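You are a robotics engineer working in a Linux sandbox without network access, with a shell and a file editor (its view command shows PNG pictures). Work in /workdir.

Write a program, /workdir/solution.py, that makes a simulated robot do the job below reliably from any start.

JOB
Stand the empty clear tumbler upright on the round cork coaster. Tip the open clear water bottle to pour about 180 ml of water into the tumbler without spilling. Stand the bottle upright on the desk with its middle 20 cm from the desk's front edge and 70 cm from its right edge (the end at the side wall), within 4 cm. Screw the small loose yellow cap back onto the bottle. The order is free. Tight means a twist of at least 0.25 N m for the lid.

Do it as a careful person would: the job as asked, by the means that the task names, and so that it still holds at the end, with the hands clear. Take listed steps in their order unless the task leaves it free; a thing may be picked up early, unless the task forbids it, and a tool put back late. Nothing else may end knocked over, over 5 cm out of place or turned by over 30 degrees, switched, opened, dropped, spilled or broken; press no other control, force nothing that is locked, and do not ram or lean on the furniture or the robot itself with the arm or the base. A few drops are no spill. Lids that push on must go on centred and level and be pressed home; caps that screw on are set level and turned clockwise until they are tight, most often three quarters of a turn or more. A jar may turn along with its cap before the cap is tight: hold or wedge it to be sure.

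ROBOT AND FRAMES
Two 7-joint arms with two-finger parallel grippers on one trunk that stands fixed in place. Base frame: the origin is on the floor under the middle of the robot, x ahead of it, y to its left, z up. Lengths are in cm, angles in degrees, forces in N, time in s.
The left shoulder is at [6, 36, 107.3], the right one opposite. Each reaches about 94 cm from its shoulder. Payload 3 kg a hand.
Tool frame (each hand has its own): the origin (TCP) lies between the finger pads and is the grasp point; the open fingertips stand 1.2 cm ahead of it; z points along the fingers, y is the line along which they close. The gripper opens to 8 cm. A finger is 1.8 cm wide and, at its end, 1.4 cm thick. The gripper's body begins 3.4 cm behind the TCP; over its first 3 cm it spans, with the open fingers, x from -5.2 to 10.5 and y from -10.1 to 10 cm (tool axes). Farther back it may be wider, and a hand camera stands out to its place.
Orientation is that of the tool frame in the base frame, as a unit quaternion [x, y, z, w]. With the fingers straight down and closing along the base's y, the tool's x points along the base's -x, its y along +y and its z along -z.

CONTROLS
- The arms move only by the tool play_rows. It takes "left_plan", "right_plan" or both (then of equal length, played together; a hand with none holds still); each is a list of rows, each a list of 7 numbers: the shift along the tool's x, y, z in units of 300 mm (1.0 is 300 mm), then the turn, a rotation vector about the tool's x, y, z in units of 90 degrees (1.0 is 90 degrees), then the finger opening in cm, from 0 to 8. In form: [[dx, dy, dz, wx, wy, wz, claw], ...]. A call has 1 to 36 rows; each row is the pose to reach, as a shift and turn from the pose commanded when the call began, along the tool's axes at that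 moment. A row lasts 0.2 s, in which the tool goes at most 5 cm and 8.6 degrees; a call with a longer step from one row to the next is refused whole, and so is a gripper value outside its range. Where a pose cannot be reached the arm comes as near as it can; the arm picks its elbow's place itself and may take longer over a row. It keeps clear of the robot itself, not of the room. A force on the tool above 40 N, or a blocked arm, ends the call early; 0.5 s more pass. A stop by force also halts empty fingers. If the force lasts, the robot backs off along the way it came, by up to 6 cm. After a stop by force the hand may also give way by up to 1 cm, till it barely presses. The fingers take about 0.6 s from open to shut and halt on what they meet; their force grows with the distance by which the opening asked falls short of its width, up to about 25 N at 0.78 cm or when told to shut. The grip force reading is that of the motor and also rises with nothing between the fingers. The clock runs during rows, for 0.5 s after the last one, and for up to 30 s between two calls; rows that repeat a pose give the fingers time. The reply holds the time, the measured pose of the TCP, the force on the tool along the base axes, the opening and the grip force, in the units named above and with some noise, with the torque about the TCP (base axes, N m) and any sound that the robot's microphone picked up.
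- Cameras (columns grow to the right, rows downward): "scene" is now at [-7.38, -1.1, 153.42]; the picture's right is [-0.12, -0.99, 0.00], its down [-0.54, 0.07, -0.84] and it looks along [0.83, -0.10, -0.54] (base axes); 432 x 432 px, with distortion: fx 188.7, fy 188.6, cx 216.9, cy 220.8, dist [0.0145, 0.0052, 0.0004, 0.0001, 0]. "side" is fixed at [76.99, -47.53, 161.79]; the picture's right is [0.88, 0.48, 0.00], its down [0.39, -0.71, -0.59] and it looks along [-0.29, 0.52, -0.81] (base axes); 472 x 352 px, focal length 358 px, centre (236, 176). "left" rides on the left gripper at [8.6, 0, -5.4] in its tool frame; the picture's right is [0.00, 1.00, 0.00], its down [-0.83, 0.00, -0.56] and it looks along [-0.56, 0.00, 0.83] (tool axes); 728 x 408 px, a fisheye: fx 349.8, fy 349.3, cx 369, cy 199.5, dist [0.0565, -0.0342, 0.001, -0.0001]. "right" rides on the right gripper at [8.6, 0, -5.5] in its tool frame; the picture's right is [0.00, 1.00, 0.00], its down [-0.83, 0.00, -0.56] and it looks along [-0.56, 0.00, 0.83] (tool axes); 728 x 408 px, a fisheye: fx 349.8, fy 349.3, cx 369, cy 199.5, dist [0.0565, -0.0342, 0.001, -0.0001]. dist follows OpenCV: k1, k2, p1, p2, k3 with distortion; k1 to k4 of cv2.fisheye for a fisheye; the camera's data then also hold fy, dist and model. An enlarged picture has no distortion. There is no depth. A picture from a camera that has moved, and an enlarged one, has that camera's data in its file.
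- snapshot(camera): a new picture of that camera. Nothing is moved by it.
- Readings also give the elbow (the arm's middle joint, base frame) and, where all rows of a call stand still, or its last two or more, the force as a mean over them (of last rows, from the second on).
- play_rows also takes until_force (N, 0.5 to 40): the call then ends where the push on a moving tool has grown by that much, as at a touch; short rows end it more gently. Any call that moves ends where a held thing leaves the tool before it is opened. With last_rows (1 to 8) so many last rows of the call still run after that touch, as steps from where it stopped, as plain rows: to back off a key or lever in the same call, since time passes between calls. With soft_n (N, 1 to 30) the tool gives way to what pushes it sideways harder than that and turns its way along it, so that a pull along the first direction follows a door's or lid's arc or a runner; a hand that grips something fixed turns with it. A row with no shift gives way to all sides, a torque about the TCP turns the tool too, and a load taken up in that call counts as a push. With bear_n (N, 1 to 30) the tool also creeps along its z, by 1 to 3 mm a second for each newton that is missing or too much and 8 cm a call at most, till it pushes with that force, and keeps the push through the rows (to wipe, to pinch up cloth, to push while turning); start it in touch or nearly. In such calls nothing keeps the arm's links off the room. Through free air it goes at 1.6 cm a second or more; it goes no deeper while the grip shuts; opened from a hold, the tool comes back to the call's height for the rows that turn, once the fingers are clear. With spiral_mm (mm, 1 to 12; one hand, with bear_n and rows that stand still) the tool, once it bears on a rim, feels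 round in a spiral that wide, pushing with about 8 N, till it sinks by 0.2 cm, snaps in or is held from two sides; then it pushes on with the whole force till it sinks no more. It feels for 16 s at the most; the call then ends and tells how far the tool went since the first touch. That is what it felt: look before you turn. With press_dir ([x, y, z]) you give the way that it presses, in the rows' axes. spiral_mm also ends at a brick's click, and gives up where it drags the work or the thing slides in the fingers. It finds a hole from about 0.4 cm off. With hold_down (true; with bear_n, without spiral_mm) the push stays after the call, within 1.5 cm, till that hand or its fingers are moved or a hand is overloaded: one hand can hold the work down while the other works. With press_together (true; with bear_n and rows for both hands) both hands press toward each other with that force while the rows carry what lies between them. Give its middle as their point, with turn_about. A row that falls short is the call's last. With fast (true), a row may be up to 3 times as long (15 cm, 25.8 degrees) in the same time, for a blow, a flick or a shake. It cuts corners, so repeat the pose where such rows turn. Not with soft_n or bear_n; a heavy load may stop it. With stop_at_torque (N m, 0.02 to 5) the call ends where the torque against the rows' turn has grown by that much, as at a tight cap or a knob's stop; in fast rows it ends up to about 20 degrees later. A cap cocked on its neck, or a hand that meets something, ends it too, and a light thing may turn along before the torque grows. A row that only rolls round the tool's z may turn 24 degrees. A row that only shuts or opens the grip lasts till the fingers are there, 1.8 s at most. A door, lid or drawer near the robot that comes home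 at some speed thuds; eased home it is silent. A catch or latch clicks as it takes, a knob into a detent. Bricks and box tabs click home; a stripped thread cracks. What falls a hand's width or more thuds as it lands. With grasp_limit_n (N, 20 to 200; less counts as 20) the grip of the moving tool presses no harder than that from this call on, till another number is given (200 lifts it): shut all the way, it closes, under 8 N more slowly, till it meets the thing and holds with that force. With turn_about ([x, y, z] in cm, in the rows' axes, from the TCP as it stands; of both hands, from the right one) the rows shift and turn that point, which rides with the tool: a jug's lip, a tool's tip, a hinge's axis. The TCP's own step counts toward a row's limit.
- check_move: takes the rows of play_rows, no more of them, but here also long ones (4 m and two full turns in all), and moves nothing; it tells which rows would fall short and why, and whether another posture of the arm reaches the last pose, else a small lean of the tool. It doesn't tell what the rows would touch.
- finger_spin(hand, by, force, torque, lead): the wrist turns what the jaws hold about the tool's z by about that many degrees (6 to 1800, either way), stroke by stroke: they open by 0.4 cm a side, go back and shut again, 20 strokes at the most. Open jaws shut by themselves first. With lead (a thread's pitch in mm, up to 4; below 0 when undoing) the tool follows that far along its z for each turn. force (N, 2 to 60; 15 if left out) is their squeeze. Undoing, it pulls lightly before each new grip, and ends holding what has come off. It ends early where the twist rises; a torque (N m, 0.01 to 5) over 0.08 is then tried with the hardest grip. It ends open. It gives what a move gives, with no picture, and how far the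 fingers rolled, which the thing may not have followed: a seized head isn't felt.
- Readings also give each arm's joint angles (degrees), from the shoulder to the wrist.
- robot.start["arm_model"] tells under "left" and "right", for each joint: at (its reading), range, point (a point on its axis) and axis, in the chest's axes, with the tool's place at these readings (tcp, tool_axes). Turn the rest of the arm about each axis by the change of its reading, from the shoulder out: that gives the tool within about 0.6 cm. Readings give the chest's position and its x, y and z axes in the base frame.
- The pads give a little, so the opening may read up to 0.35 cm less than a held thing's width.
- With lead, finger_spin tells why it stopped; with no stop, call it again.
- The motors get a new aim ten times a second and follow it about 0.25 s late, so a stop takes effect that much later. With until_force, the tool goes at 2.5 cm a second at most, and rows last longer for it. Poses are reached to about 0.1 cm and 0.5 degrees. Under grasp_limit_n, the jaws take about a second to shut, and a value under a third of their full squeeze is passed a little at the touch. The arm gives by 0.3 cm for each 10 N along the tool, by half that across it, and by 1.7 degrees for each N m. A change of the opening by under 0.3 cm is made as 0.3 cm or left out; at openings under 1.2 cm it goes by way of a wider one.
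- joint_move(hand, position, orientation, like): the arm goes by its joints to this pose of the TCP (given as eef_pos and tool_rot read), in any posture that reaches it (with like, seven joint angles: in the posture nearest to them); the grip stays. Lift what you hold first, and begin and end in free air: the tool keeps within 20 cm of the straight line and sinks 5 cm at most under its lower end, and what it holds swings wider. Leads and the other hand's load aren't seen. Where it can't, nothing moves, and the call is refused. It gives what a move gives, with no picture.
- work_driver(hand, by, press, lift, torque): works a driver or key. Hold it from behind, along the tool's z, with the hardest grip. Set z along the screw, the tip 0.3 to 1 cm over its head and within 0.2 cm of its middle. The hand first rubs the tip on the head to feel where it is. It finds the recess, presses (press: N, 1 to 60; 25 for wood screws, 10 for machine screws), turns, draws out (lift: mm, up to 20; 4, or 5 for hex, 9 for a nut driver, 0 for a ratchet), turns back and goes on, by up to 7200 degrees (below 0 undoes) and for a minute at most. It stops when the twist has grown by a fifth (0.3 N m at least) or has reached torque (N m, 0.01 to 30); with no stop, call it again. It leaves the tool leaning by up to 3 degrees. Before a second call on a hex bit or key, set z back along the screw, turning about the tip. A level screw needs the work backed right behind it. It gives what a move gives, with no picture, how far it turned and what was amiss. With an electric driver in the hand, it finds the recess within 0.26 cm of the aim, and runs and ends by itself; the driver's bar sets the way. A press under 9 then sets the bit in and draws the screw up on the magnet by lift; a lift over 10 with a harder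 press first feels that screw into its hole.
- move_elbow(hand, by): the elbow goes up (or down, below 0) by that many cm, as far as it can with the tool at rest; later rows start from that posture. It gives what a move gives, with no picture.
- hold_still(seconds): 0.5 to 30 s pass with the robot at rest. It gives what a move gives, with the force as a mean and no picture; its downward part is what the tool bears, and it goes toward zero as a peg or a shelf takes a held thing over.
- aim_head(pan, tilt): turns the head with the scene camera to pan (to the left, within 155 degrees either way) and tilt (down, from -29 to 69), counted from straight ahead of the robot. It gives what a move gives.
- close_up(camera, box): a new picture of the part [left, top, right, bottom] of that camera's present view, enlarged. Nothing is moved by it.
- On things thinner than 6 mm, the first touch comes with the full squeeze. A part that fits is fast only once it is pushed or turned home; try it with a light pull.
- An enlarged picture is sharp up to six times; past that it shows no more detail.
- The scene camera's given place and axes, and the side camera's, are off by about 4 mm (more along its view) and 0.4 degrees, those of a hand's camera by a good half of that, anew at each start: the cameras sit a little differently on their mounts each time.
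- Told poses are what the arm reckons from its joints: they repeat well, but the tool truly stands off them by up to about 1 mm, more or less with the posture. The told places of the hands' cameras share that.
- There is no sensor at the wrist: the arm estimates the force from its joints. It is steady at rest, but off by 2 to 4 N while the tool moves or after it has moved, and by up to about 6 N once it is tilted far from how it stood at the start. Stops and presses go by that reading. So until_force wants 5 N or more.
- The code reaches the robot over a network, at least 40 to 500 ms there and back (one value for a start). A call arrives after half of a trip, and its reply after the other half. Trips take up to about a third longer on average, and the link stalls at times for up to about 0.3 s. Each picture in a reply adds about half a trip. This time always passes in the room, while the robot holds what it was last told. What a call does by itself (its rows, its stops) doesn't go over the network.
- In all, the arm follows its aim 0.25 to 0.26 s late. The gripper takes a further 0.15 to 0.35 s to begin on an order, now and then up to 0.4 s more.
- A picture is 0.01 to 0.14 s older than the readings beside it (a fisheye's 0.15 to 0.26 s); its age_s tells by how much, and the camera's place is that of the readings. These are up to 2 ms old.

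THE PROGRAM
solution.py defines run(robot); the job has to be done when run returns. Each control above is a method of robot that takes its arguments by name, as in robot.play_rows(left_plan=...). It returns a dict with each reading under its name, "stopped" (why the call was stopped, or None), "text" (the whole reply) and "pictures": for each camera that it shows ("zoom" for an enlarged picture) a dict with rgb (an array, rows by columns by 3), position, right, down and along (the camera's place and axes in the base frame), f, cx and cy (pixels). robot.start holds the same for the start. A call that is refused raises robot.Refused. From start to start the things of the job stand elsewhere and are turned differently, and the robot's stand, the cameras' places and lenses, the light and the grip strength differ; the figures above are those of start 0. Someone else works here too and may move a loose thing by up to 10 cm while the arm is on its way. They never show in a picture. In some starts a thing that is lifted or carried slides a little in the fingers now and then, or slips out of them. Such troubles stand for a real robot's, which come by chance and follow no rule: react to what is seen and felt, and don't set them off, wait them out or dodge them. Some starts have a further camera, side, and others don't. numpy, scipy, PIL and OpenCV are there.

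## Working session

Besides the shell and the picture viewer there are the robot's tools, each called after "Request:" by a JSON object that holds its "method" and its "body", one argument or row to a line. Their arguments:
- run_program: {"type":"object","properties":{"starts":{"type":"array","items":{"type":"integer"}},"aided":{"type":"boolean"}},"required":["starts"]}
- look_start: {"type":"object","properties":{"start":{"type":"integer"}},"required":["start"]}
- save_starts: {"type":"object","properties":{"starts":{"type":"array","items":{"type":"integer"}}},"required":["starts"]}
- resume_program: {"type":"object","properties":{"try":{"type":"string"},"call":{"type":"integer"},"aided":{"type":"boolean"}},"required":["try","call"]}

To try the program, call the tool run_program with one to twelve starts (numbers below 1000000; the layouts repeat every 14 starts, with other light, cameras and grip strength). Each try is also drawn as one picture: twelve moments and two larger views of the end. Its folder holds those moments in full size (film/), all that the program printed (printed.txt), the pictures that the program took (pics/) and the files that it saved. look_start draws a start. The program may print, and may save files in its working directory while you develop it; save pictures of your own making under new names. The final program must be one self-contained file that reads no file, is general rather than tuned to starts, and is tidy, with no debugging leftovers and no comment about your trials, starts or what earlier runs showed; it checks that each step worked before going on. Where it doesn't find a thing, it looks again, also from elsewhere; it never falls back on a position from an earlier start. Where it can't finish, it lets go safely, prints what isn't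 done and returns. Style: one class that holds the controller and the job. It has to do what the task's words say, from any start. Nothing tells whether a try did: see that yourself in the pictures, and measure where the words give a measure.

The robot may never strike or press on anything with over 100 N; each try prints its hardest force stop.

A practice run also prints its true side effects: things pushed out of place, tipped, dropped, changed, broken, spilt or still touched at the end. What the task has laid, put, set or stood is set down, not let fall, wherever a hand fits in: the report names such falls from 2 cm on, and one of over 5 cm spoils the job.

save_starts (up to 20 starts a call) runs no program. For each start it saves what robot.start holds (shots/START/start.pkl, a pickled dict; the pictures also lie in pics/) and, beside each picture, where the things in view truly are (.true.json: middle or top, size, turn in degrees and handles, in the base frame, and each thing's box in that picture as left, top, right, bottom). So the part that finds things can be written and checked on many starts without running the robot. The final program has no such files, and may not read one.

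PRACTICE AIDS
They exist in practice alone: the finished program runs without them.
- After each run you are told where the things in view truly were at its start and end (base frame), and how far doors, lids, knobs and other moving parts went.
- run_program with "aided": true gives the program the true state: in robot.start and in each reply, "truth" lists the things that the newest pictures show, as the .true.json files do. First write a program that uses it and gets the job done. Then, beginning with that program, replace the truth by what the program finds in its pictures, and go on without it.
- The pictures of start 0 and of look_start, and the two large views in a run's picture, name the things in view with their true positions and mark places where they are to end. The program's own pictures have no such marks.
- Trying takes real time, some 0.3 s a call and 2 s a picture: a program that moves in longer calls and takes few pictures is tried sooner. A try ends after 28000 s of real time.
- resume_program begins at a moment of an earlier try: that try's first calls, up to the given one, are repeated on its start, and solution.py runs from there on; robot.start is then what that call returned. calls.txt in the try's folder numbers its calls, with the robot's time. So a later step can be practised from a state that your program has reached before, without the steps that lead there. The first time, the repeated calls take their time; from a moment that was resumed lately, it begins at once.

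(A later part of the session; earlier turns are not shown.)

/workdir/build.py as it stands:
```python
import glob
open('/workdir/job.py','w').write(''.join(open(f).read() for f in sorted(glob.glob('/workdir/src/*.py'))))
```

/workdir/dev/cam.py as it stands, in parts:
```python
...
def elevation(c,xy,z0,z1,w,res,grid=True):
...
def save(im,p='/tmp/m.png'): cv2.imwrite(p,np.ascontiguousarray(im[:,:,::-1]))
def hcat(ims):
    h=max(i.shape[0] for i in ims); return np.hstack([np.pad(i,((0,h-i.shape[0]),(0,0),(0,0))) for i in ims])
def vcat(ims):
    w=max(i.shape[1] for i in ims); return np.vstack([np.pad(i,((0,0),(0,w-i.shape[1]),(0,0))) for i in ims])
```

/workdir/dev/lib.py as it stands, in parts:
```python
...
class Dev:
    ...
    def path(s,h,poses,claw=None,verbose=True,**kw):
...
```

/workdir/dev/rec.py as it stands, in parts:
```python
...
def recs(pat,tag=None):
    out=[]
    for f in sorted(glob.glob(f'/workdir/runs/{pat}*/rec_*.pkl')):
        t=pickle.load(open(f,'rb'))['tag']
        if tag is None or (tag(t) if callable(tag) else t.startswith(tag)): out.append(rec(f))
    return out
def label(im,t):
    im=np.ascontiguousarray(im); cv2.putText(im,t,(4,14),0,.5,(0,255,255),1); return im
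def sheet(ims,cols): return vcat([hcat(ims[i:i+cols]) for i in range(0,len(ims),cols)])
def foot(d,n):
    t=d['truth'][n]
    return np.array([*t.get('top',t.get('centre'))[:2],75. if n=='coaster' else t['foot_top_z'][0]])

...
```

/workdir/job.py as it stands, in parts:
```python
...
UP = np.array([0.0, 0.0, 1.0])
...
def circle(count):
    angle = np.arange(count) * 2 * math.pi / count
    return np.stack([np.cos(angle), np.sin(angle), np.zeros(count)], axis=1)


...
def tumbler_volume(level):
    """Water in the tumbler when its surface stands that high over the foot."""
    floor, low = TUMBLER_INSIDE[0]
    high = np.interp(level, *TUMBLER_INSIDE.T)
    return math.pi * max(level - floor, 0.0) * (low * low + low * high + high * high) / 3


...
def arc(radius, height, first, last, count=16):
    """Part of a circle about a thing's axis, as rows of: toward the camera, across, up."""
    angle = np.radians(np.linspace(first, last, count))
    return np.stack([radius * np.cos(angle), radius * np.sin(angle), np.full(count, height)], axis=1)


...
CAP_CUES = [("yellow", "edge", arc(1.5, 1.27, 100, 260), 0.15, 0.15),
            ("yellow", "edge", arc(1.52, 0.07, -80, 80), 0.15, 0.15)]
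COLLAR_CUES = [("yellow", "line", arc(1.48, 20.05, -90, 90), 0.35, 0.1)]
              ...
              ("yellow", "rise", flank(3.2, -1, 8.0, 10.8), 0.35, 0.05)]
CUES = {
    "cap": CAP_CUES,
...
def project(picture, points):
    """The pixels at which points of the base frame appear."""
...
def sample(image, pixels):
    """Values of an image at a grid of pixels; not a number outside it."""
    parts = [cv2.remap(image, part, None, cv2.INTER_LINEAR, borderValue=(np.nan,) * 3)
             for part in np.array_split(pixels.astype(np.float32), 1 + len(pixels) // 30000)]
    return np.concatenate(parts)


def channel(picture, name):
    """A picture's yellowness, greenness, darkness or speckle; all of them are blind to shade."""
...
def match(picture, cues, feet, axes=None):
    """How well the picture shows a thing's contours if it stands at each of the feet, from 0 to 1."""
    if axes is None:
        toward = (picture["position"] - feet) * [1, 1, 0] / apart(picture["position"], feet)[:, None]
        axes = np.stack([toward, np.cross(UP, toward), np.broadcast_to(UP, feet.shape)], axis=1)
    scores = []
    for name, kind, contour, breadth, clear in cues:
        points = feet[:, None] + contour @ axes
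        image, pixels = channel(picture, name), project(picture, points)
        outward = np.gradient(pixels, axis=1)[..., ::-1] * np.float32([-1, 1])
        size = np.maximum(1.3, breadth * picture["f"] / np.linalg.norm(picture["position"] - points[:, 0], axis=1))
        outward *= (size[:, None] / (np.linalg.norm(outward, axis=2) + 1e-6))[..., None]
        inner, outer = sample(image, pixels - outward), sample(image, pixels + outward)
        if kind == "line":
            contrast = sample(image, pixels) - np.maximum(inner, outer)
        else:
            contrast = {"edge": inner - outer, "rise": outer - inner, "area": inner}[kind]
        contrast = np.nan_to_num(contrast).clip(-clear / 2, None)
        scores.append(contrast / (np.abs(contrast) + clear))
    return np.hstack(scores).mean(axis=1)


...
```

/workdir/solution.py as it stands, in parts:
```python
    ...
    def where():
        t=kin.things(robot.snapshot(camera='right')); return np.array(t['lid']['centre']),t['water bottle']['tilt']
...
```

View /tmp/m.png

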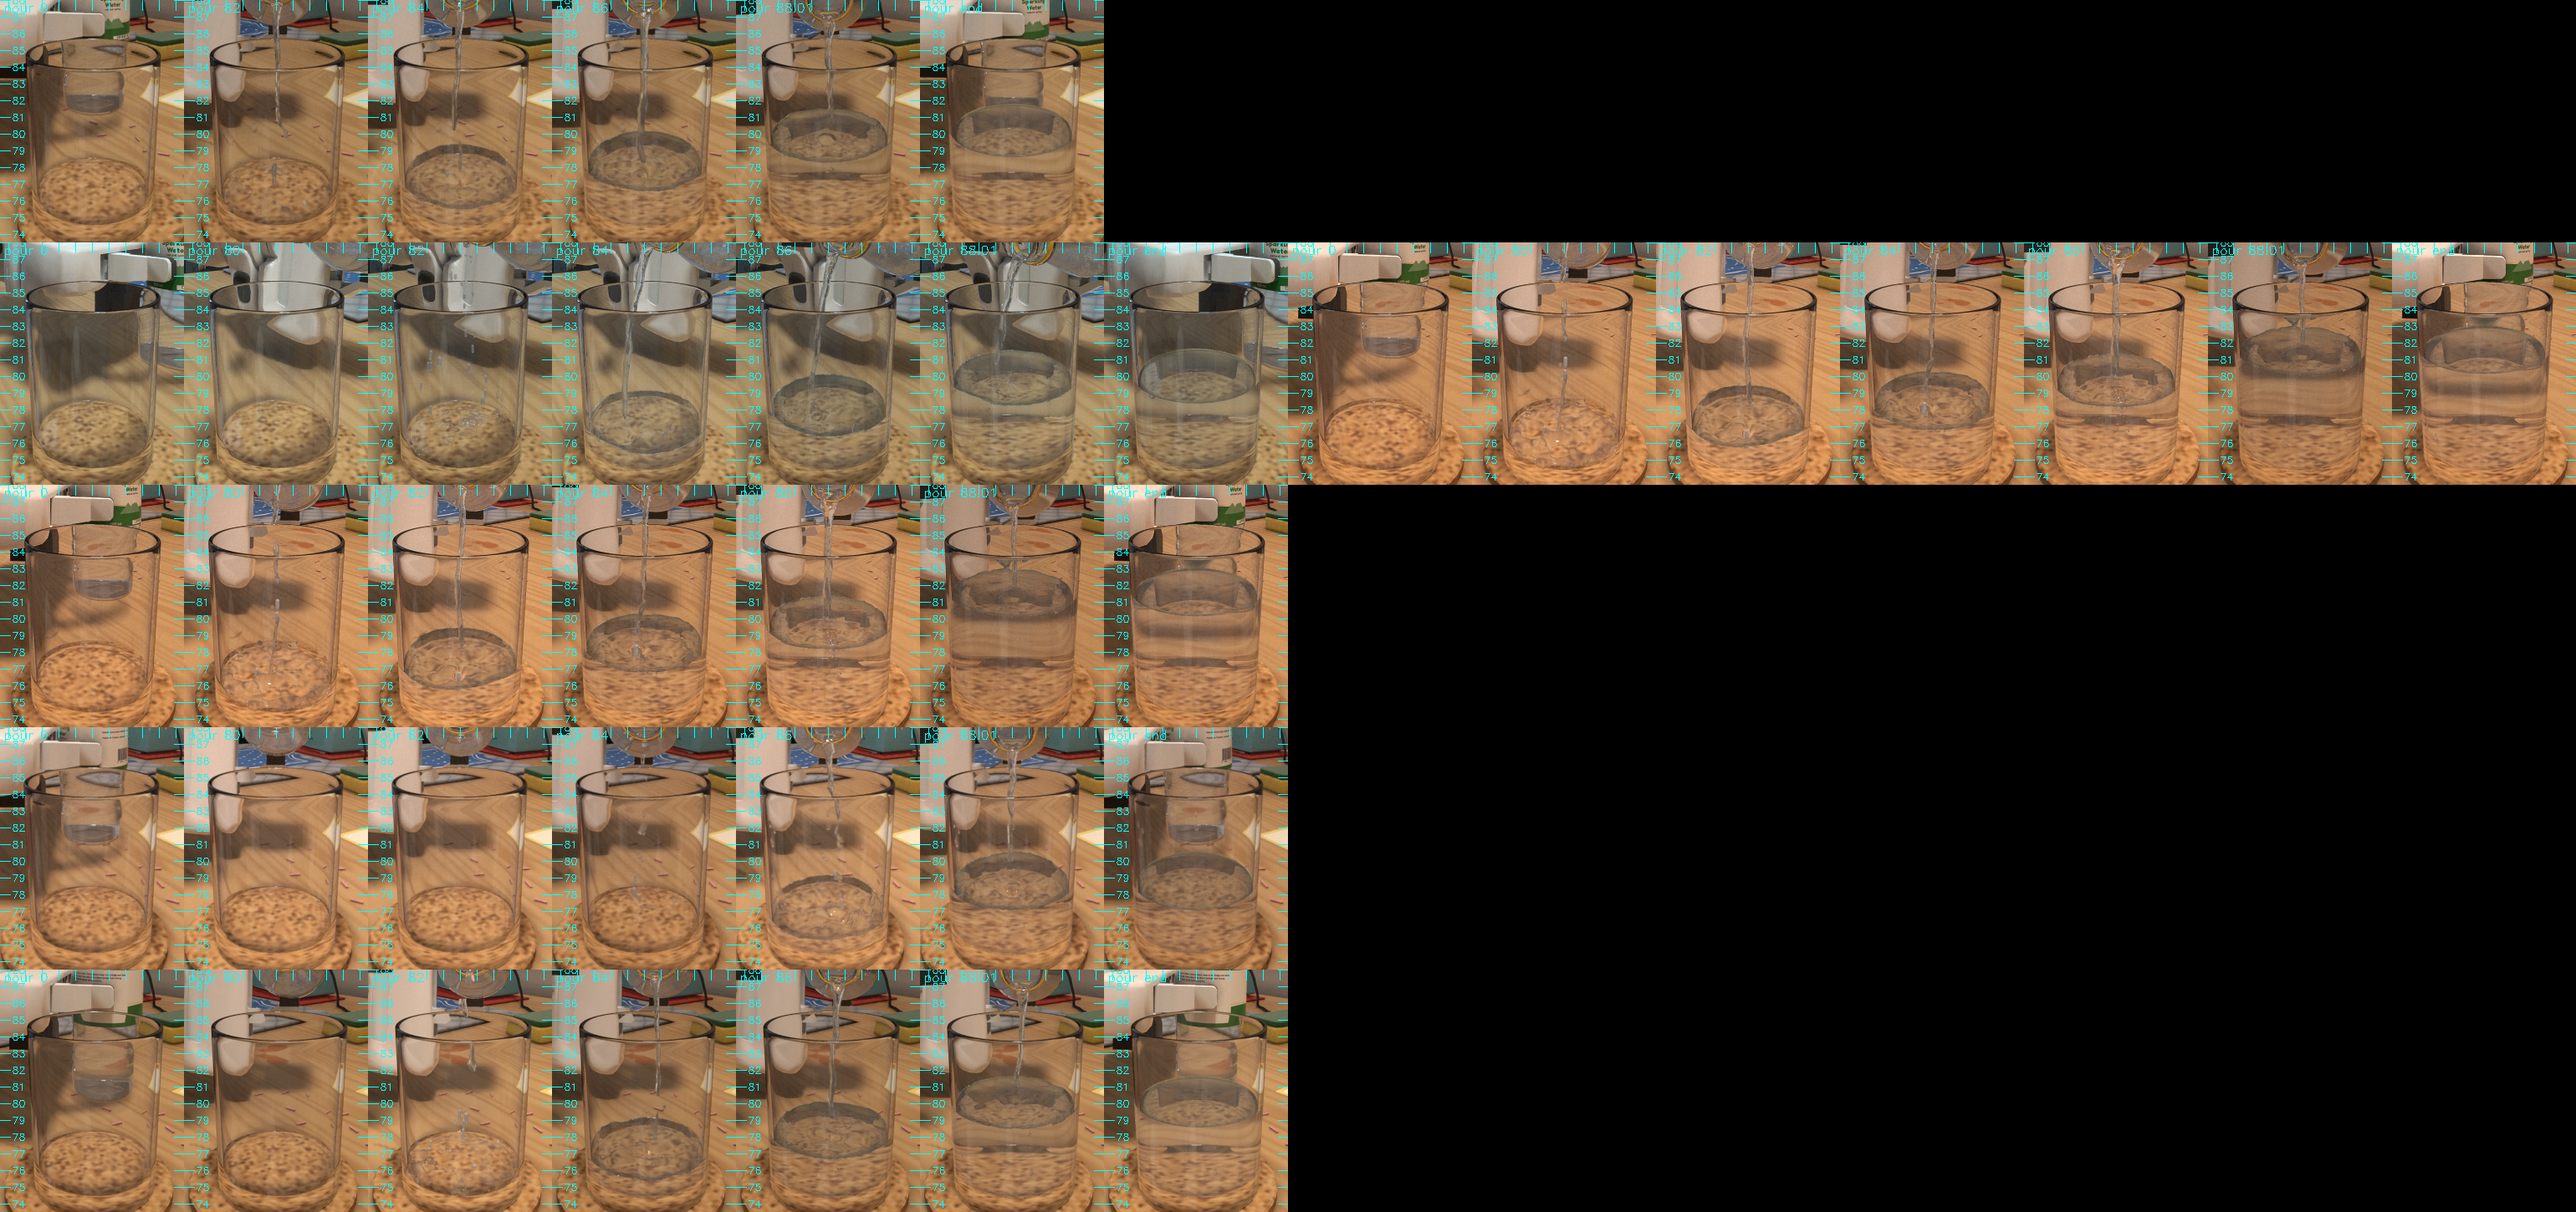

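```bash
cd /workdir; sed -i "s#runs/{pat}\*/rec_#runs/{pat if '_' in pat else pat+chr(42)}/rec_#" dev/rec.py; cat > /tmp/v.py <<'EOF'
import sys; sys.path.insert(0,'/workdir/dev')
from rec import *
from job import *
rows=[]
for run in ('014_start0','015_start1','015_start13','015_start2','015_start9'):
    R=recs(run,lambda t:t.startswith('pour ') )
    ims=[]
    for d in R:
        if d['tag'] in ('pour 77','pour 84','pour 86','pour 88.01','pour end'):
            p=d['pic']; f=foot(d,'tumbler'); y=channel(p,'yellow')
            q=dict(p); q['rgb']=np.dstack([(y*600).clip(0,255).astype(np.uint8)]*3)
            ims.append(label(elevation(q,f[:2],73.5,88,5,.04,False),d['tag']))
    rows.append(hcat(ims))
save(vcat(rows))
EOF
python /tmp/v.py
```

```text
(no output)
```

View /tmp/m.png

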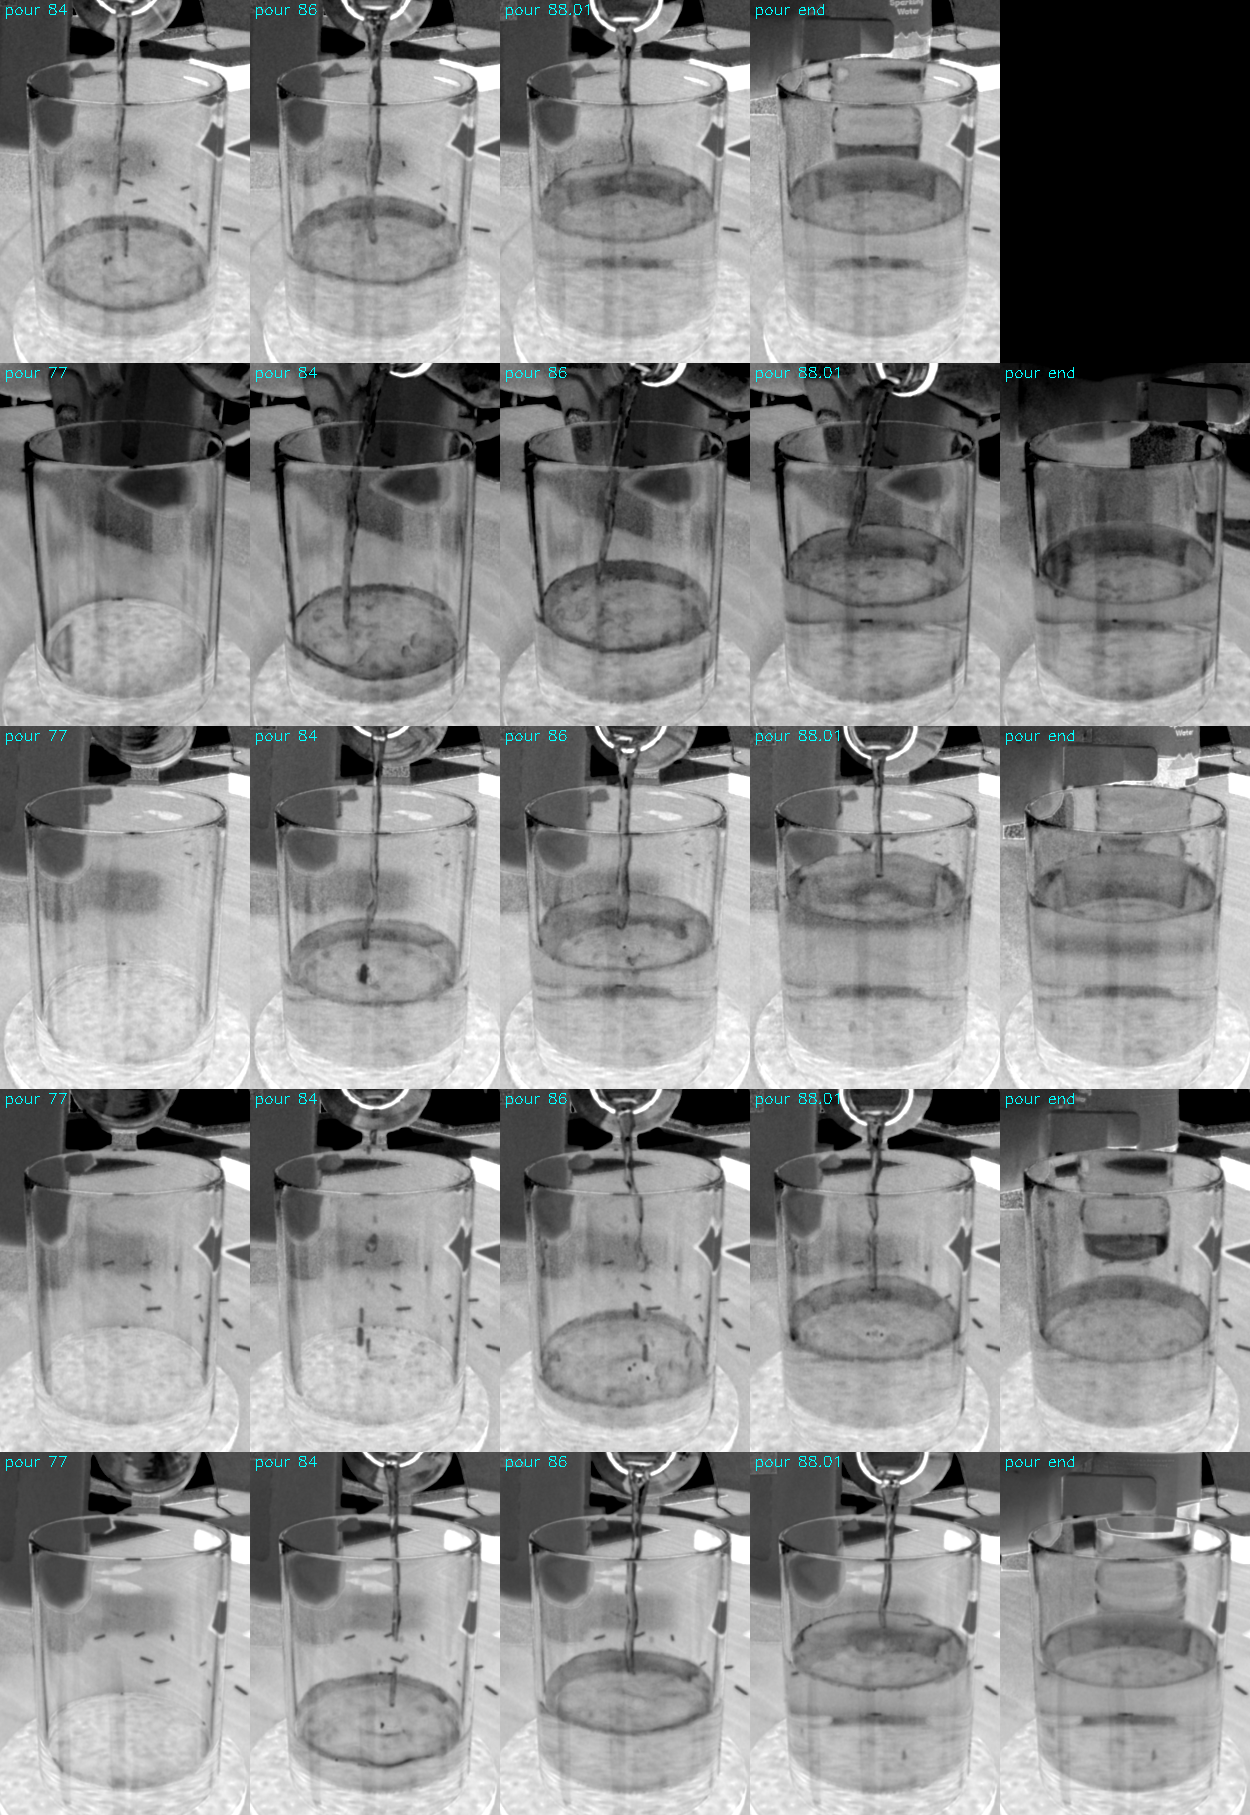

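```bash
cd /workdir; cat > /tmp/v.py <<'EOF'
import sys; sys.path.insert(0,'/workdir/dev')
from rec import *
from job import *
import time
def cues(r=3.48): return [(c,k,arc(r,0,a,a+130,20),.15,cl) for c,k,cl in (("yellow","rise",.04),("dark","edge",.08)) for a in (-65,115)]
L=np.arange(1.2,8.6,.04)
for run in ('014_start0','015_start1','015_start13','015_start2','015_start9'):
    R=recs(run,lambda t:t.startswith('pour ') ); print(run)
    for d in R:
        p=d['pic']; f=foot(d,'tumbler'); t=time.time()
        S=[match(p,[c],f+L[:,None]*UP) for c in cues()]; s=np.mean(S,0); k=np.argmax(s); o=np.where(abs(L-L[k])>.5,s,-1); k2=np.argmax(o)
        print(f"  {d['tag']:11s} L{L[k]:.2f} {tumbler_volume(L[k]):4.0f}ml s{s[k]:.2f} {np.array([x[k] for x in S])} 2nd L{L[k2]:.2f} s{s[k2]:.2f}  {time.time()-t:.3f}s")
EOF
python /tmp/v.py
```

```text
014_start0
  pour 0      L1.40   10ml s0.49 [0.54 0.08 0.76 0.57] 2nd L5.72 s0.21  0.030s
  pour 55     L1.44   11ml s0.50 [0.54 0.1  0.76 0.6 ] 2nd L5.88 s0.24  0.019s
  pour 65     L1.44   11ml s0.50 [0.54 0.12 0.75 0.58] 2nd L5.76 s0.18  0.020s
  pour 72     L1.44   11ml s0.51 [0.53 0.16 0.76 0.61] 2nd L5.76 s0.20  0.019s
  pour 76     L1.44   11ml s0.51 [0.53 0.15 0.76 0.63] 2nd L5.72 s0.24  0.016s
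  pour 79     L1.44   11ml s0.51 [0.53 0.14 0.76 0.63] 2nd L5.72 s0.30  0.017s
  pour 82     L1.44   11ml s0.53 [0.57 0.16 0.76 0.62] 2nd L5.84 s0.30  0.019s
  pour 84     L2.16   36ml s0.69 [0.67 0.68 0.71 0.71] 2nd L5.80 s0.29  0.018s
  pour 86     L3.00   65ml s0.68 [0.66 0.69 0.61 0.77] 2nd L1.28 s0.30  0.022s
  pour 87     L3.60   86ml s0.59 [0.59 0.6  0.61 0.57] 2nd L1.28 s0.32  0.023s
  pour 88     L4.28  111ml s0.39 [ 0.64  0.29  0.65 -0.04] 2nd L1.24 s0.36  0.016s
  pour 88.01  L5.80  168ml s0.37 [0.23 0.28 0.5  0.48] 2nd L4.48 s0.36  0.012s
  pour 88.02  L5.84  170ml s0.39 [0.3  0.26 0.5  0.51] 2nd L4.80 s0.32  0.015s
  pour back   L4.72  127ml s0.56 [0.56 0.51 0.66 0.51] 2nd L1.28 s0.25  0.018s
  pour end    L4.68  126ml s0.46 [0.57 0.45 0.58 0.24] 2nd L7.44 s0.26  0.017s
015_start1
  pour 0      L1.40   10ml s0.57 [0.62 0.37 0.79 0.48] 2nd L5.28 s0.19  0.020s
  pour 55     L1.44   11ml s0.50 [0.59 0.35 0.77 0.3 ] 2nd L5.44 s0.24  0.020s
  pour 72     L1.44   11ml s0.54 [0.61 0.38 0.77 0.39] 2nd L5.92 s0.25  0.023s
  pour 77     L1.44   11ml s0.55 [0.61 0.37 0.78 0.45] 2nd L5.96 s0.24  0.020s
  pour 80     L1.44   11ml s0.55 [0.59 0.39 0.77 0.46] 2nd L5.88 s0.22  0.017s
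  pour 82     L1.44   11ml s0.54 [0.6  0.3  0.76 0.5 ] 2nd L6.04 s0.21  0.019s
  pour 84     L2.00   30ml s0.63 [0.62 0.68 0.59 0.64] 2nd L1.24 s0.32  0.024s
  pour 86     L2.88   61ml s0.74 [0.73 0.69 0.79 0.77] 2nd L1.32 s0.29  0.021s
  pour 87     L3.60   86ml s0.58 [0.59 0.59 0.64 0.51] 2nd L1.28 s0.34  0.019s
  pour 88     L1.28    6ml s0.39 [0.67 0.09 0.66 0.16] 2nd L4.20 s0.36  0.022s
  pour 88.01  L1.24    5ml s0.42 [0.69 0.2  0.65 0.16] 2nd L4.52 s0.35  0.025s
  pour back   L4.52  120ml s0.44 [0.49 0.29 0.63 0.37] 2nd L1.32 s0.40  0.018s
  pour end    L4.52  120ml s0.46 [0.52 0.5  0.62 0.18] 2nd L1.28 s0.39  0.020s
015_start13
  pour 0      L1.32    7ml s0.37 [ 0.48 -0.11  0.42  0.68] 2nd L7.12 s0.26  0.021s
  pour 55     L1.32    7ml s0.33 [ 0.48 -0.19  0.4   0.64] 2nd L3.72 s0.22  0.023s
  pour 72     L1.32    7ml s0.36 [ 0.5  -0.14  0.41  0.66] 2nd L5.44 s0.25  0.024s
  pour 77     L1.32    7ml s0.36 [ 0.48 -0.14  0.41  0.68] 2nd L5.52 s0.26  0.018s
  pour 80     L1.28    6ml s0.42 [0.64 0.12 0.45 0.48] 2nd L5.80 s0.27  0.019s
  pour 82     L2.20   37ml s0.60 [0.43 0.68 0.48 0.81] 2nd L1.28 s0.22  0.017s
  pour 84     L3.16   71ml s0.65 [0.61 0.62 0.64 0.73] 2nd L5.48 s0.24  0.023s
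  pour 86     L4.32  113ml s0.36 [0.59 0.06 0.71 0.06] 2nd L3.52 s0.32  0.020s
  pour 87     L5.00  138ml s0.32 [ 0.62 -0.03  0.72 -0.02] 2nd L5.68 s0.26  0.020s
  pour 88     L5.48  156ml s0.32 [0.5  0.27 0.5  0.03] 2nd L6.00 s0.23  0.021s
  pour 88.01  L5.64  162ml s0.31 [0.44 0.11 0.52 0.18] 2nd L6.48 s0.25  0.020s
  pour back   L6.48  195ml s0.31 [0.23 0.18 0.29 0.56] 2nd L5.36 s0.29  0.020s
  pour end    L4.64  124ml s0.32 [0.35 0.21 0.41 0.3 ] 2nd L2.72 s0.23  0.018s
015_start2
  pour 0      L1.36    9ml s0.47 [0.45 0.13 0.7  0.6 ] 2nd L5.40 s0.21  0.022s
  pour 55     L1.36    9ml s0.48 [0.45 0.15 0.7  0.64] 2nd L3.84 s0.21  0.019s
  pour 72     L1.40   10ml s0.48 [0.4  0.14 0.71 0.66] 2nd L6.32 s0.20  0.018s
  pour 77     L1.36    9ml s0.50 [0.43 0.17 0.7  0.69] 2nd L5.52 s0.23  0.019s
  pour 80     L1.36    9ml s0.50 [0.47 0.12 0.7  0.7 ] 2nd L5.52 s0.24  0.023s
  pour 82     L1.40   10ml s0.48 [0.4  0.14 0.71 0.68] 2nd L5.56 s0.23  0.017s
  pour 84     L1.36    9ml s0.48 [0.43 0.08 0.7  0.71] 2nd L5.60 s0.24  0.018s
  pour 86     L1.88   26ml s0.65 [0.63 0.6  0.62 0.75] 2nd L5.60 s0.24  0.023s
  pour 87     L2.48   47ml s0.72 [0.68 0.68 0.71 0.81] 2nd L5.80 s0.22  0.019s
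  pour 88     L3.08   68ml s0.68 [0.69 0.62 0.66 0.78] 2nd L1.24 s0.18  0.019s
  pour 88.01  L3.40   79ml s0.61 [0.6  0.54 0.65 0.67] 2nd L5.60 s0.26  0.018s
  pour back   L3.36   78ml s0.56 [0.57 0.58 0.51 0.56] 2nd L1.24 s0.28  0.020s
  pour end    L3.36   78ml s0.59 [0.56 0.62 0.56 0.61] 2nd L1.24 s0.28  0.016s
015_start9
  pour 0      L1.24    5ml s0.49 [0.56 0.07 0.66 0.67] 2nd L5.24 s0.16  0.020s
  pour 55     L1.28    6ml s0.48 [0.57 0.15 0.57 0.65] 2nd L4.04 s0.29  0.021s
  pour 72     L1.28    6ml s0.47 [0.56 0.12 0.57 0.63] 2nd L5.40 s0.20  0.020s
  pour 77     L1.28    6ml s0.48 [0.56 0.15 0.56 0.64] 2nd L5.60 s0.26  0.018s
  pour 80     L1.28    6ml s0.48 [0.57 0.14 0.55 0.66] 2nd L5.72 s0.29  0.023s
  pour 82     L1.28    6ml s0.48 [0.65 0.19 0.49 0.61] 2nd L5.72 s0.28  0.024s
  pour 84     L1.96   29ml s0.69 [0.65 0.73 0.58 0.79] 2nd L5.80 s0.29  0.019s
  pour 86     L3.00   65ml s0.64 [0.64 0.68 0.57 0.67] 2nd L5.84 s0.24  0.027s
  pour 87     L3.56   85ml s0.39 [0.49 0.34 0.26 0.46] 2nd L5.32 s0.24  0.023s
  pour 88     L5.72  165ml s0.33 [0.17 0.22 0.39 0.54] 2nd L4.12 s0.31  0.018s
  pour 88.01  L5.76  167ml s0.37 [0.28 0.15 0.45 0.61] 2nd L4.28 s0.28  0.018s
  pour back   L4.60  123ml s0.47 [0.48 0.52 0.54 0.33] 2nd L5.68 s0.28  0.018s
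  pour end    L4.60  123ml s0.43 [0.47 0.53 0.51 0.23] 2nd L1.20 s0.19  0.021s
```

```bash
cd /workdir; cat > /tmp/v.py <<'EOF'
import sys; sys.path.insert(0,'/workdir/dev')
from rec import *
from job import *
import time
def cues(r=3.48): return [(c,k,arc(r,0,a,a+130,20),.15,cl) for c,k,cl in (("yellow","rise",.04),("dark","edge",.08)) for a in (-65,115)]
L=np.arange(1.2,8.6,.04); ims=[]
for run,tags in (('015_start13',('pour 87','pour 88.01','pour end')),('015_start9',('pour 88.01',))):
    for d in recs(run,lambda t:t in tags):
        p=d['pic']; f=foot(d,'tumbler')
        S=[match(p,[c],f+L[:,None]*UP) for c in cues()]
        im=elevation(p,f[:2],75.6,85.6,5,.02,True); im=np.clip((im.astype(float)-40)*1.7,0,255).astype(np.uint8)
        pl=np.zeros((im.shape[0],260,3),np.uint8)
        for s,c in zip(S,((255,0,0),(0,255,0),(255,128,255),(0,255,255))):
            cv2.polylines(pl,[np.stack([80+s*200,(10-L)/.02],1).astype(np.int32)],False,c,1)
        ims.append(hcat([label(im,d['tag']),pl]))
save(sheet(ims,2))
EOF
python /tmp/v.py
```

```text
(no output)
```

View /tmp/m.png

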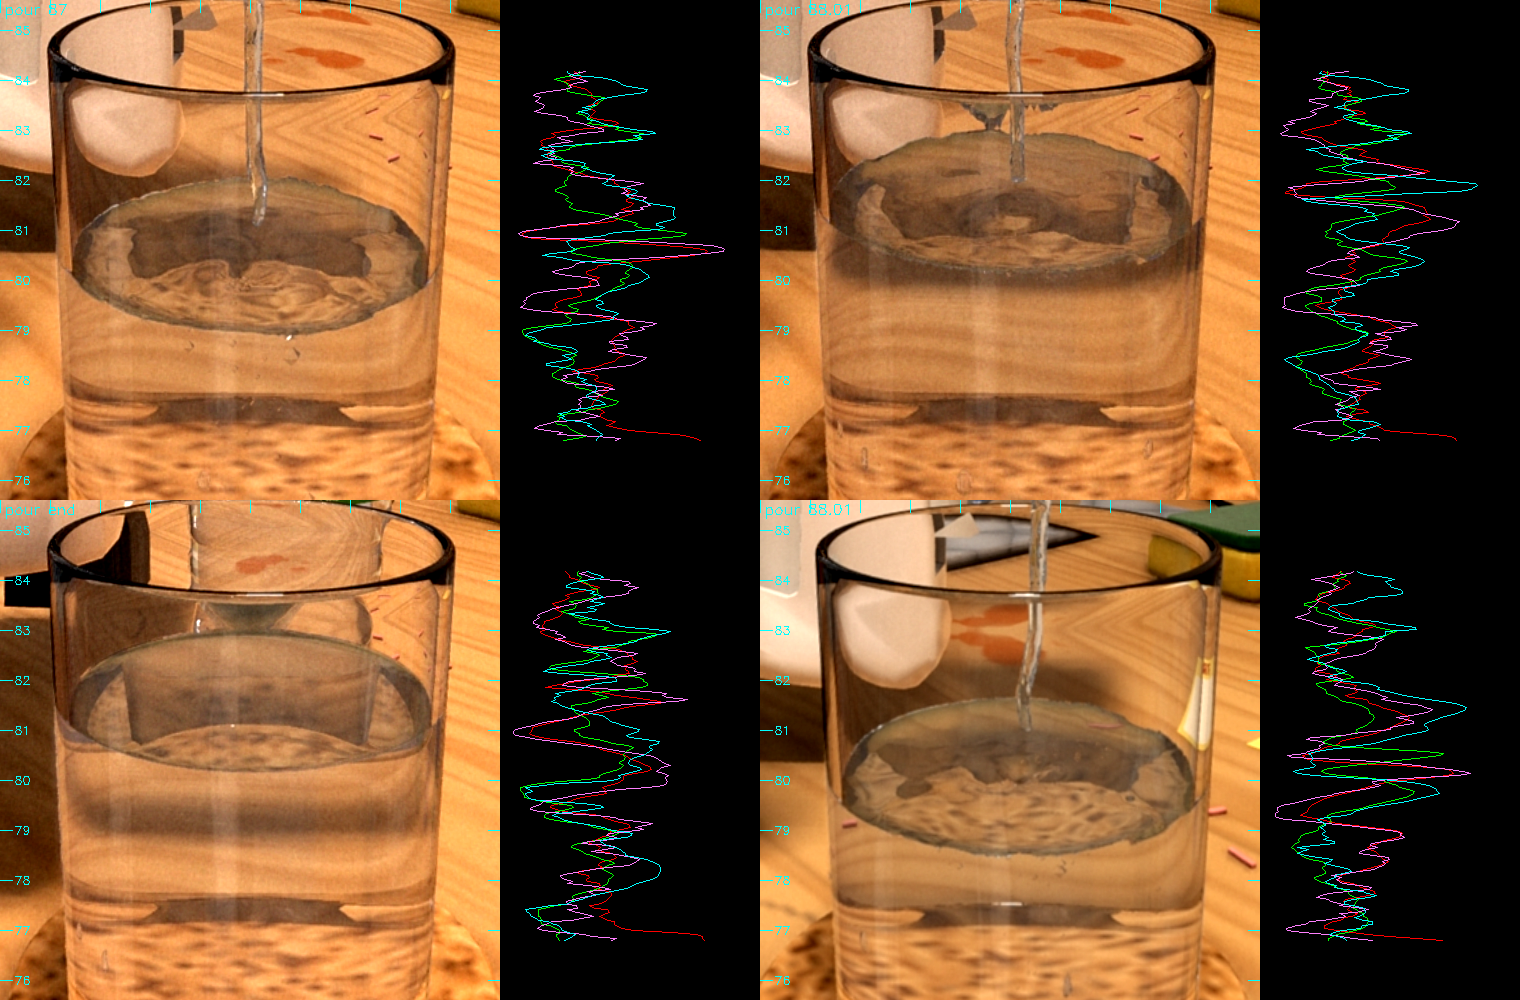

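```bash
cd /workdir; python - <<'EOF'
p='/workdir/src/b_vision.py'; s=open(p).read()
s=s.replace('''        if kind == "line":
            contrast = sample(image, pixels) - np.maximum(inner, outer)
''','''        if kind == "line":
            contrast = sample(image, pixels) - np.maximum(inner, outer)
        elif kind == "groove":
            contrast = np.minimum(inner, outer) - sample(image, pixels)
''')
open(p,'w').write(s)
EOF
python build.py; cat > /tmp/v.py <<'EOF'
import sys; sys.path.insert(0,'/workdir/dev')
from rec import *
from job import *
import time
L=np.arange(1.6,8.0,.03)
D=[]
for run in ('014_start0','015_start1','015_start13','015_start2','015_start9'):
    D+=[d for d in recs(run,lambda t:t.startswith('pour ') and t[5:7] in('84','86','87','88','ba','en'))]
ref=[2.16,3.0,3.6,4.4,4.6,4.75,4.72,4.68, 2.0,2.88,3.6,4.3,4.55,4.52,4.52, 3.16,4.45,5.15,5.85,6.15,6.15,6.1, 0,1.88,2.48,3.08,3.4,3.36,3.36, 1.96,3.0,3.6,4.3,4.6,4.6,4.6]
print(len(D),len(ref))
res=[]
for near in (1,0):
  for ch,k,cl in (("yellow","rise",.04),("dark","edge",.08),("yellow","groove",.03),("dark","line",.06)):
    for b in (.1,.2,.3):
      for span in (50,70):
        c=[(ch,k,arc(3.48,0,180*(1-near)-span,180*(1-near)+span,24),b,cl)]; pk=[];mg=[];off=[]
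        for d,r in zip(D,ref):
            if r<3.5: continue
            s=match(d['pic'],c,foot(d,'tumbler')+L[:,None]*UP); w=abs(L-r)<.35; pk.append(s[w].max()); off.append(L[w][s[w].argmax()]-r); mg.append(s[w].max()-s[(abs(L-r)>.45)&(abs(L-r)<1.5)].max())
        print('near' if near else 'far ',ch,k,b,span,'peak %.2f min %.2f margin %.2f min %.2f off %.2f sd %.2f'%(np.mean(pk),min(pk),np.mean(mg),min(mg),np.mean(off),np.std(off)))
EOF
python /tmp/v.py
```

```text
36 36
near yellow rise 0.1 50 peak 0.55 min 0.26 margin 0.23 min -0.11 off -0.06 sd 0.10
near yellow rise 0.1 70 peak 0.47 min 0.24 margin 0.23 min -0.02 off -0.07 sd 0.11
near yellow rise 0.2 50 peak 0.58 min 0.33 margin 0.14 min -0.17 off -0.15 sd 0.09
near yellow rise 0.2 70 peak 0.57 min 0.31 margin 0.23 min -0.11 off -0.15 sd 0.09
near yellow rise 0.3 50 peak 0.53 min 0.30 margin -0.01 min -0.32 off -0.22 sd 0.09
near yellow rise 0.3 70 peak 0.54 min 0.24 margin 0.10 min -0.29 off -0.20 sd 0.14
near dark edge 0.1 50 peak 0.61 min 0.19 margin 0.21 min -0.36 off -0.04 sd 0.14
near dark edge 0.1 70 peak 0.54 min 0.08 margin 0.22 min -0.34 off -0.01 sd 0.15
near dark edge 0.2 50 peak 0.63 min 0.33 margin 0.09 min -0.39 off -0.11 sd 0.14
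near dark edge 0.2 70 peak 0.59 min 0.23 margin 0.17 min -0.35 off -0.09 sd 0.15
near dark edge 0.3 50 peak 0.56 min 0.16 margin -0.08 min -0.60 off -0.11 sd 0.18
near dark edge 0.3 70 peak 0.55 min 0.20 margin 0.04 min -0.49 off -0.13 sd 0.18
near yellow groove 0.1 50 peak 0.23 min 0.13 margin 0.26 min 0.14 off 0.06 sd 0.09
near yellow groove 0.1 70 peak 0.13 min 0.04 margin 0.18 min 0.06 off 0.06 sd 0.09
near yellow groove 0.2 50 peak 0.45 min 0.27 margin 0.38 min 0.24 off 0.07 sd 0.09
near yellow groove 0.2 70 peak 0.32 min 0.13 margin 0.30 min 0.13 off 0.06 sd 0.09
near yellow groove 0.3 50 peak 0.49 min 0.24 margin 0.30 min 0.09 off 0.06 sd 0.10
near yellow groove 0.3 70 peak 0.37 min 0.15 margin 0.27 min 0.07 off 0.06 sd 0.10
near dark line 0.1 50 peak 0.26 min -0.07 margin 0.25 min -0.05 off 0.05 sd 0.12
near dark line 0.1 70 peak 0.18 min -0.09 margin 0.20 min -0.07 off 0.05 sd 0.12
near dark line 0.2 50 peak 0.47 min 0.11 margin 0.36 min 0.04 off 0.04 sd 0.13
near dark line 0.2 70 peak 0.42 min 0.04 margin 0.37 min 0.02 off 0.06 sd 0.12
near dark line 0.3 50 peak 0.55 min 0.23 margin 0.28 min 0.05 off 0.04 sd 0.14
near dark line 0.3 70 peak 0.50 min 0.15 margin 0.37 min 0.10 off 0.05 sd 0.12
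far  yellow rise 0.1 50 peak 0.46 min 0.29 margin 0.13 min -0.17 off 0.09 sd 0.12
far  yellow rise 0.1 70 peak 0.48 min 0.29 margin 0.26 min -0.02 off 0.10 sd 0.09
far  yellow rise 0.2 50 peak 0.49 min 0.22 margin 0.06 min -0.20 off 0.01 sd 0.18
far  yellow rise 0.2 70 peak 0.51 min 0.30 margin 0.23 min 0.00 off 0.10 sd 0.14
far  yellow rise 0.3 50 peak 0.53 min 0.19 margin 0.07 min -0.22 off -0.11 sd 0.17
far  yellow rise 0.3 70 peak 0.54 min 0.33 margin 0.17 min -0.11 off -0.03 sd 0.18
far  dark edge 0.1 50 peak 0.42 min -0.00 margin -0.03 min -0.64 off -0.04 sd 0.24
far  dark edge 0.1 70 peak 0.36 min 0.02 margin -0.00 min -0.44 off -0.03 sd 0.20
far  dark edge 0.2 50 peak 0.49 min 0.08 margin -0.07 min -0.59 off -0.09 sd 0.24
far  dark edge 0.2 70 peak 0.40 min 0.10 margin -0.05 min -0.50 off -0.07 sd 0.23
far  dark edge 0.3 50 peak 0.46 min -0.01 margin -0.16 min -0.72 off -0.16 sd 0.23
far  dark edge 0.3 70 peak 0.38 min 0.03 margin -0.13 min -0.63 off -0.16 sd 0.18
far  yellow groove 0.1 50 peak 0.08 min -0.14 margin 0.09 min -0.16 off -0.01 sd 0.13
far  yellow groove 0.1 70 peak 0.04 min -0.09 margin 0.06 min -0.10 off -0.03 sd 0.12
far  yellow groove 0.2 50 peak 0.12 min -0.20 margin 0.04 min -0.38 off -0.05 sd 0.16
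far  yellow groove 0.2 70 peak 0.07 min -0.10 margin 0.04 min -0.19 off -0.05 sd 0.14
far  yellow groove 0.3 50 peak 0.06 min -0.18 margin -0.10 min -0.53 off -0.01 sd 0.18
far  yellow groove 0.3 70 peak 0.05 min -0.14 margin -0.03 min -0.29 off -0.13 sd 0.15
far  dark line 0.1 50 peak 0.12 min -0.08 margin 0.12 min -0.06 off 0.11 sd 0.13
far  dark line 0.1 70 peak 0.05 min -0.15 margin 0.06 min -0.13 off 0.12 sd 0.14
far  dark line 0.2 50 peak 0.12 min -0.08 margin 0.01 min -0.20 off 0.17 sd 0.16
far  dark line 0.2 70 peak 0.06 min -0.08 margin -0.02 min -0.13 off 0.16 sd 0.17
far  dark line 0.3 50 peak 0.12 min -0.21 margin -0.10 min -0.42 off 0.19 sd 0.18
far  dark line 0.3 70 peak 0.07 min -0.09 margin -0.05 min -0.20 off 0.17 sd 0.22
```

```bash
cd /workdir; python - <<'EOF'
p='/workdir/src/b_vision.py'; s=open(p).read()
s=s.replace('''CUES = {''','''SURFACE_CUES = [("yellow", "groove", arc(3.48, 0.05, -55, 55, 24), 0.2, 0.03),
                ("dark", "line", arc(3.48, 0.05, -60, 60, 24), 0.25, 0.06),
                ("yellow", "rise", arc(3.48, -0.07, -65, 65, 16), 0.12, 0.04),
                ("yellow", "rise", arc(3.48, 0.1, 110, 250, 32), 0.12, 0.04)]
CUES = {''')
open(p,'w').write(s)
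EOF
python build.py; cat > /tmp/v.py <<'EOF'
import sys; sys.path.insert(0,'/workdir/dev')
from rec import *
from job import *
import time
L=np.arange(1.2,8.6,.03)
for run in ('014_start0','015_start1','015_start13','015_start2','015_start9'):
    R=recs(run,lambda t:t.startswith('pour ') ); print(run)
    for d in R:
        p=d['pic']; f=foot(d,'tumbler'); t=time.time()
        s=match(p,SURFACE_CUES,f+L[:,None]*UP); k=np.argmax(s); o=np.where(abs(L-L[k])>.5,s,-1); k2=np.argmax(o)
        print(f" {d['tag'][5:]}: L{L[k]:.2f} {tumbler_volume(L[k]):.0f}ml s{s[k]:.2f} ({L[k2]:.1f} {s[k2]:.2f})",end=' |')
    print()
EOF
python /tmp/v.py
```

```text
014_start0
 0: L1.56 15ml s0.28 (7.1 0.13) | 55: L1.56 15ml s0.28 (7.2 0.03) | 65: L1.56 15ml s0.28 (4.9 0.03) | 72: L1.56 15ml s0.28 (4.7 0.04) | 76: L1.56 15ml s0.28 (5.8 0.05) | 79: L1.56 15ml s0.29 (5.9 0.08) | 82: L1.56 15ml s0.30 (5.9 0.04) | 84: L2.31 41ml s0.37 (1.5 0.10) | 86: L3.15 70ml s0.42 (1.4 0.17) | 87: L3.69 90ml s0.50 (1.4 0.18) | 88: L4.35 114ml s0.53 (3.7 0.24) | 88.01: L4.59 123ml s0.53 (1.4 0.23) | 88.02: L4.83 131ml s0.58 (1.4 0.23) | back: L4.80 130ml s0.49 (1.4 0.24) | end: L4.80 130ml s0.35 (1.4 0.22) |
015_start1
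 0: L1.44 11ml s0.25 (7.1 0.04) | 55: L1.44 11ml s0.26 (7.0 0.01) | 72: L1.47 12ml s0.26 (7.0 0.05) | 77: L1.47 12ml s0.27 (4.7 0.04) | 80: L1.44 11ml s0.28 (7.0 0.04) | 82: L1.56 15ml s0.24 (4.7 0.06) | 84: L2.16 36ml s0.21 (1.4 0.20) | 86: L3.03 66ml s0.52 (1.4 0.30) | 87: L3.69 90ml s0.49 (1.4 0.25) | 88: L4.26 110ml s0.52 (1.4 0.28) | 88.01: L4.59 123ml s0.43 (1.4 0.31) | back: L4.59 123ml s0.39 (1.4 0.30) | end: L4.59 123ml s0.41 (1.4 0.31) |
015_start13
 0: L1.32 7ml s0.19 (7.1 0.15) | 55: L1.32 7ml s0.16 (7.2 0.06) | 72: L1.32 7ml s0.17 (5.5 0.04) | 77: L1.32 7ml s0.19 (7.2 0.03) | 80: L1.32 7ml s0.12 (1.8 0.06) | 82: L2.28 40ml s0.23 (1.3 0.15) | 84: L3.24 74ml s0.48 (1.3 0.13) | 86: L4.41 116ml s0.51 (1.3 0.16) | 87: L5.10 142ml s0.52 (1.3 0.14) | 88: L5.67 163ml s0.45 (1.3 0.16) | 88.01: L5.97 175ml s0.20 (1.3 0.13) | back: L6.00 176ml s0.17 (1.3 0.14) | end: L6.09 179ml s0.20 (7.0 0.10) |
015_start2
 0: L1.47 12ml s0.27 (5.3 0.05) | 55: L1.41 10ml s0.28 (5.1 0.03) | 72: L1.44 11ml s0.28 (5.1 0.07) | 77: L1.47 12ml s0.29 (6.7 0.04) | 80: L1.41 10ml s0.30 (6.7 0.05) | 82: L1.47 12ml s0.28 (6.8 0.05) | 84: L1.47 12ml s0.28 (5.1 0.04) | 86: L1.98 30ml s0.38 (1.3 0.04) | 87: L2.61 51ml s0.38 (1.3 0.14) | 88: L3.15 70ml s0.49 (1.3 0.12) | 88.01: L3.45 81ml s0.56 (1.3 0.14) | back: L3.45 81ml s0.47 (1.3 0.10) | end: L3.45 81ml s0.51 (1.4 0.10) |
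015_start9
 0: L1.35 8ml s0.30 (4.7 0.09) | 55: L1.35 8ml s0.30 (3.8 0.03) | 72: L1.32 7ml s0.29 (5.6 0.05) | 77: L1.35 8ml s0.30 (5.6 0.06) | 80: L1.35 8ml s0.31 (4.6 0.04) | 82: L1.26 5ml s0.20 (7.2 0.03) | 84: L2.04 32ml s0.44 (1.2 0.15) | 86: L3.12 69ml s0.44 (1.2 0.23) | 87: L3.66 89ml s0.36 (1.2 0.24) | 88: L4.41 116ml s0.50 (1.2 0.26) | 88.01: L4.68 126ml s0.43 (1.2 0.22) | back: L4.68 126ml s0.46 (1.2 0.21) | end: L4.65 125ml s0.36 (1.2 0.21) |
```

```bash
cd /workdir
cat > /tmp/v.py <<'EOF'
import sys; sys.path.insert(0,'/workdir/dev')
from rec import *
from job import *
def draw(p,im,cues,f):
    t=(p['position']-f)*[1,1,0]; t/=np.linalg.norm(t); ax=np.array([t,np.cross(UP,t),UP])
    for c in cues:
        for u in project(p,f+c[2]@ax): cv2.circle(im,tuple(np.round(u).astype(int)),2,(255,0,0),-1)
ims=[]
R=recs('01[45]','neckzoom'); print([(d['file'][14:-4],d['pic']['f']) for d in R])
for d in R[:5]+R[7:10]+R[-4:]:
    p=d['pic']; im=p['rgb'].copy(); c=d['truth']['cap']; cf=np.array([*c['centre'][:2],c['centre'][2]-.66]); b=foot(d,'bottle')
    draw(p,im,CAP_CUES,cf); draw(p,im,COLLAR_CUES,b); ims.append(label(cv2.resize(im,None,fx=.6,fy=.6),d['file'][14:-4]+str(cf-b)))
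save(sheet(ims,4))
EOF
python /tmp/v.py
```

```text
[('014_start0/rec_146', 1049.9), ('014_start0/rec_149', 1029.4), ('014_start0/rec_153', 1000.9), ('014_start0/rec_155', 1000.9), ('014_start0/rec_158', 1001.5), ('014_start0/rec_161', 1000.9), ('015_start1/rec_105', 1045.9), ('015_start1/rec_108', 1024.8), ('015_start1/rec_112', 1000.9), ('015_start1/rec_114', 1000.9), ('015_start1/rec_117', 1000.9), ('015_start1/rec_120', 1000.9), ('015_start13/rec_101', 1052.0), ('015_start13/rec_104', 1022.9), ('015_start13/rec_108', 1000.3), ('015_start13/rec_110', 1000.9), ('015_start13/rec_113', 1000.9), ('015_start13/rec_116', 1000.9), ('015_start2/rec_122', 1052.0), ('015_start2/rec_125', 1028.7), ('015_start2/rec_129', 1000.9), ('015_start2/rec_131', 1000.9), ('015_start2/rec_134', 1000.9), ('015_start2/rec_137', 1000.9), ('015_start9/rec_149', 1049.9), ('015_start9/rec_152', 1026.1), ('015_start9/rec_156', 1000.9), ('015_start9/rec_158', 1000.9), ('015_start9/rec_161', 1000.9), ('015_start9/rec_164', 1000.9)]
```

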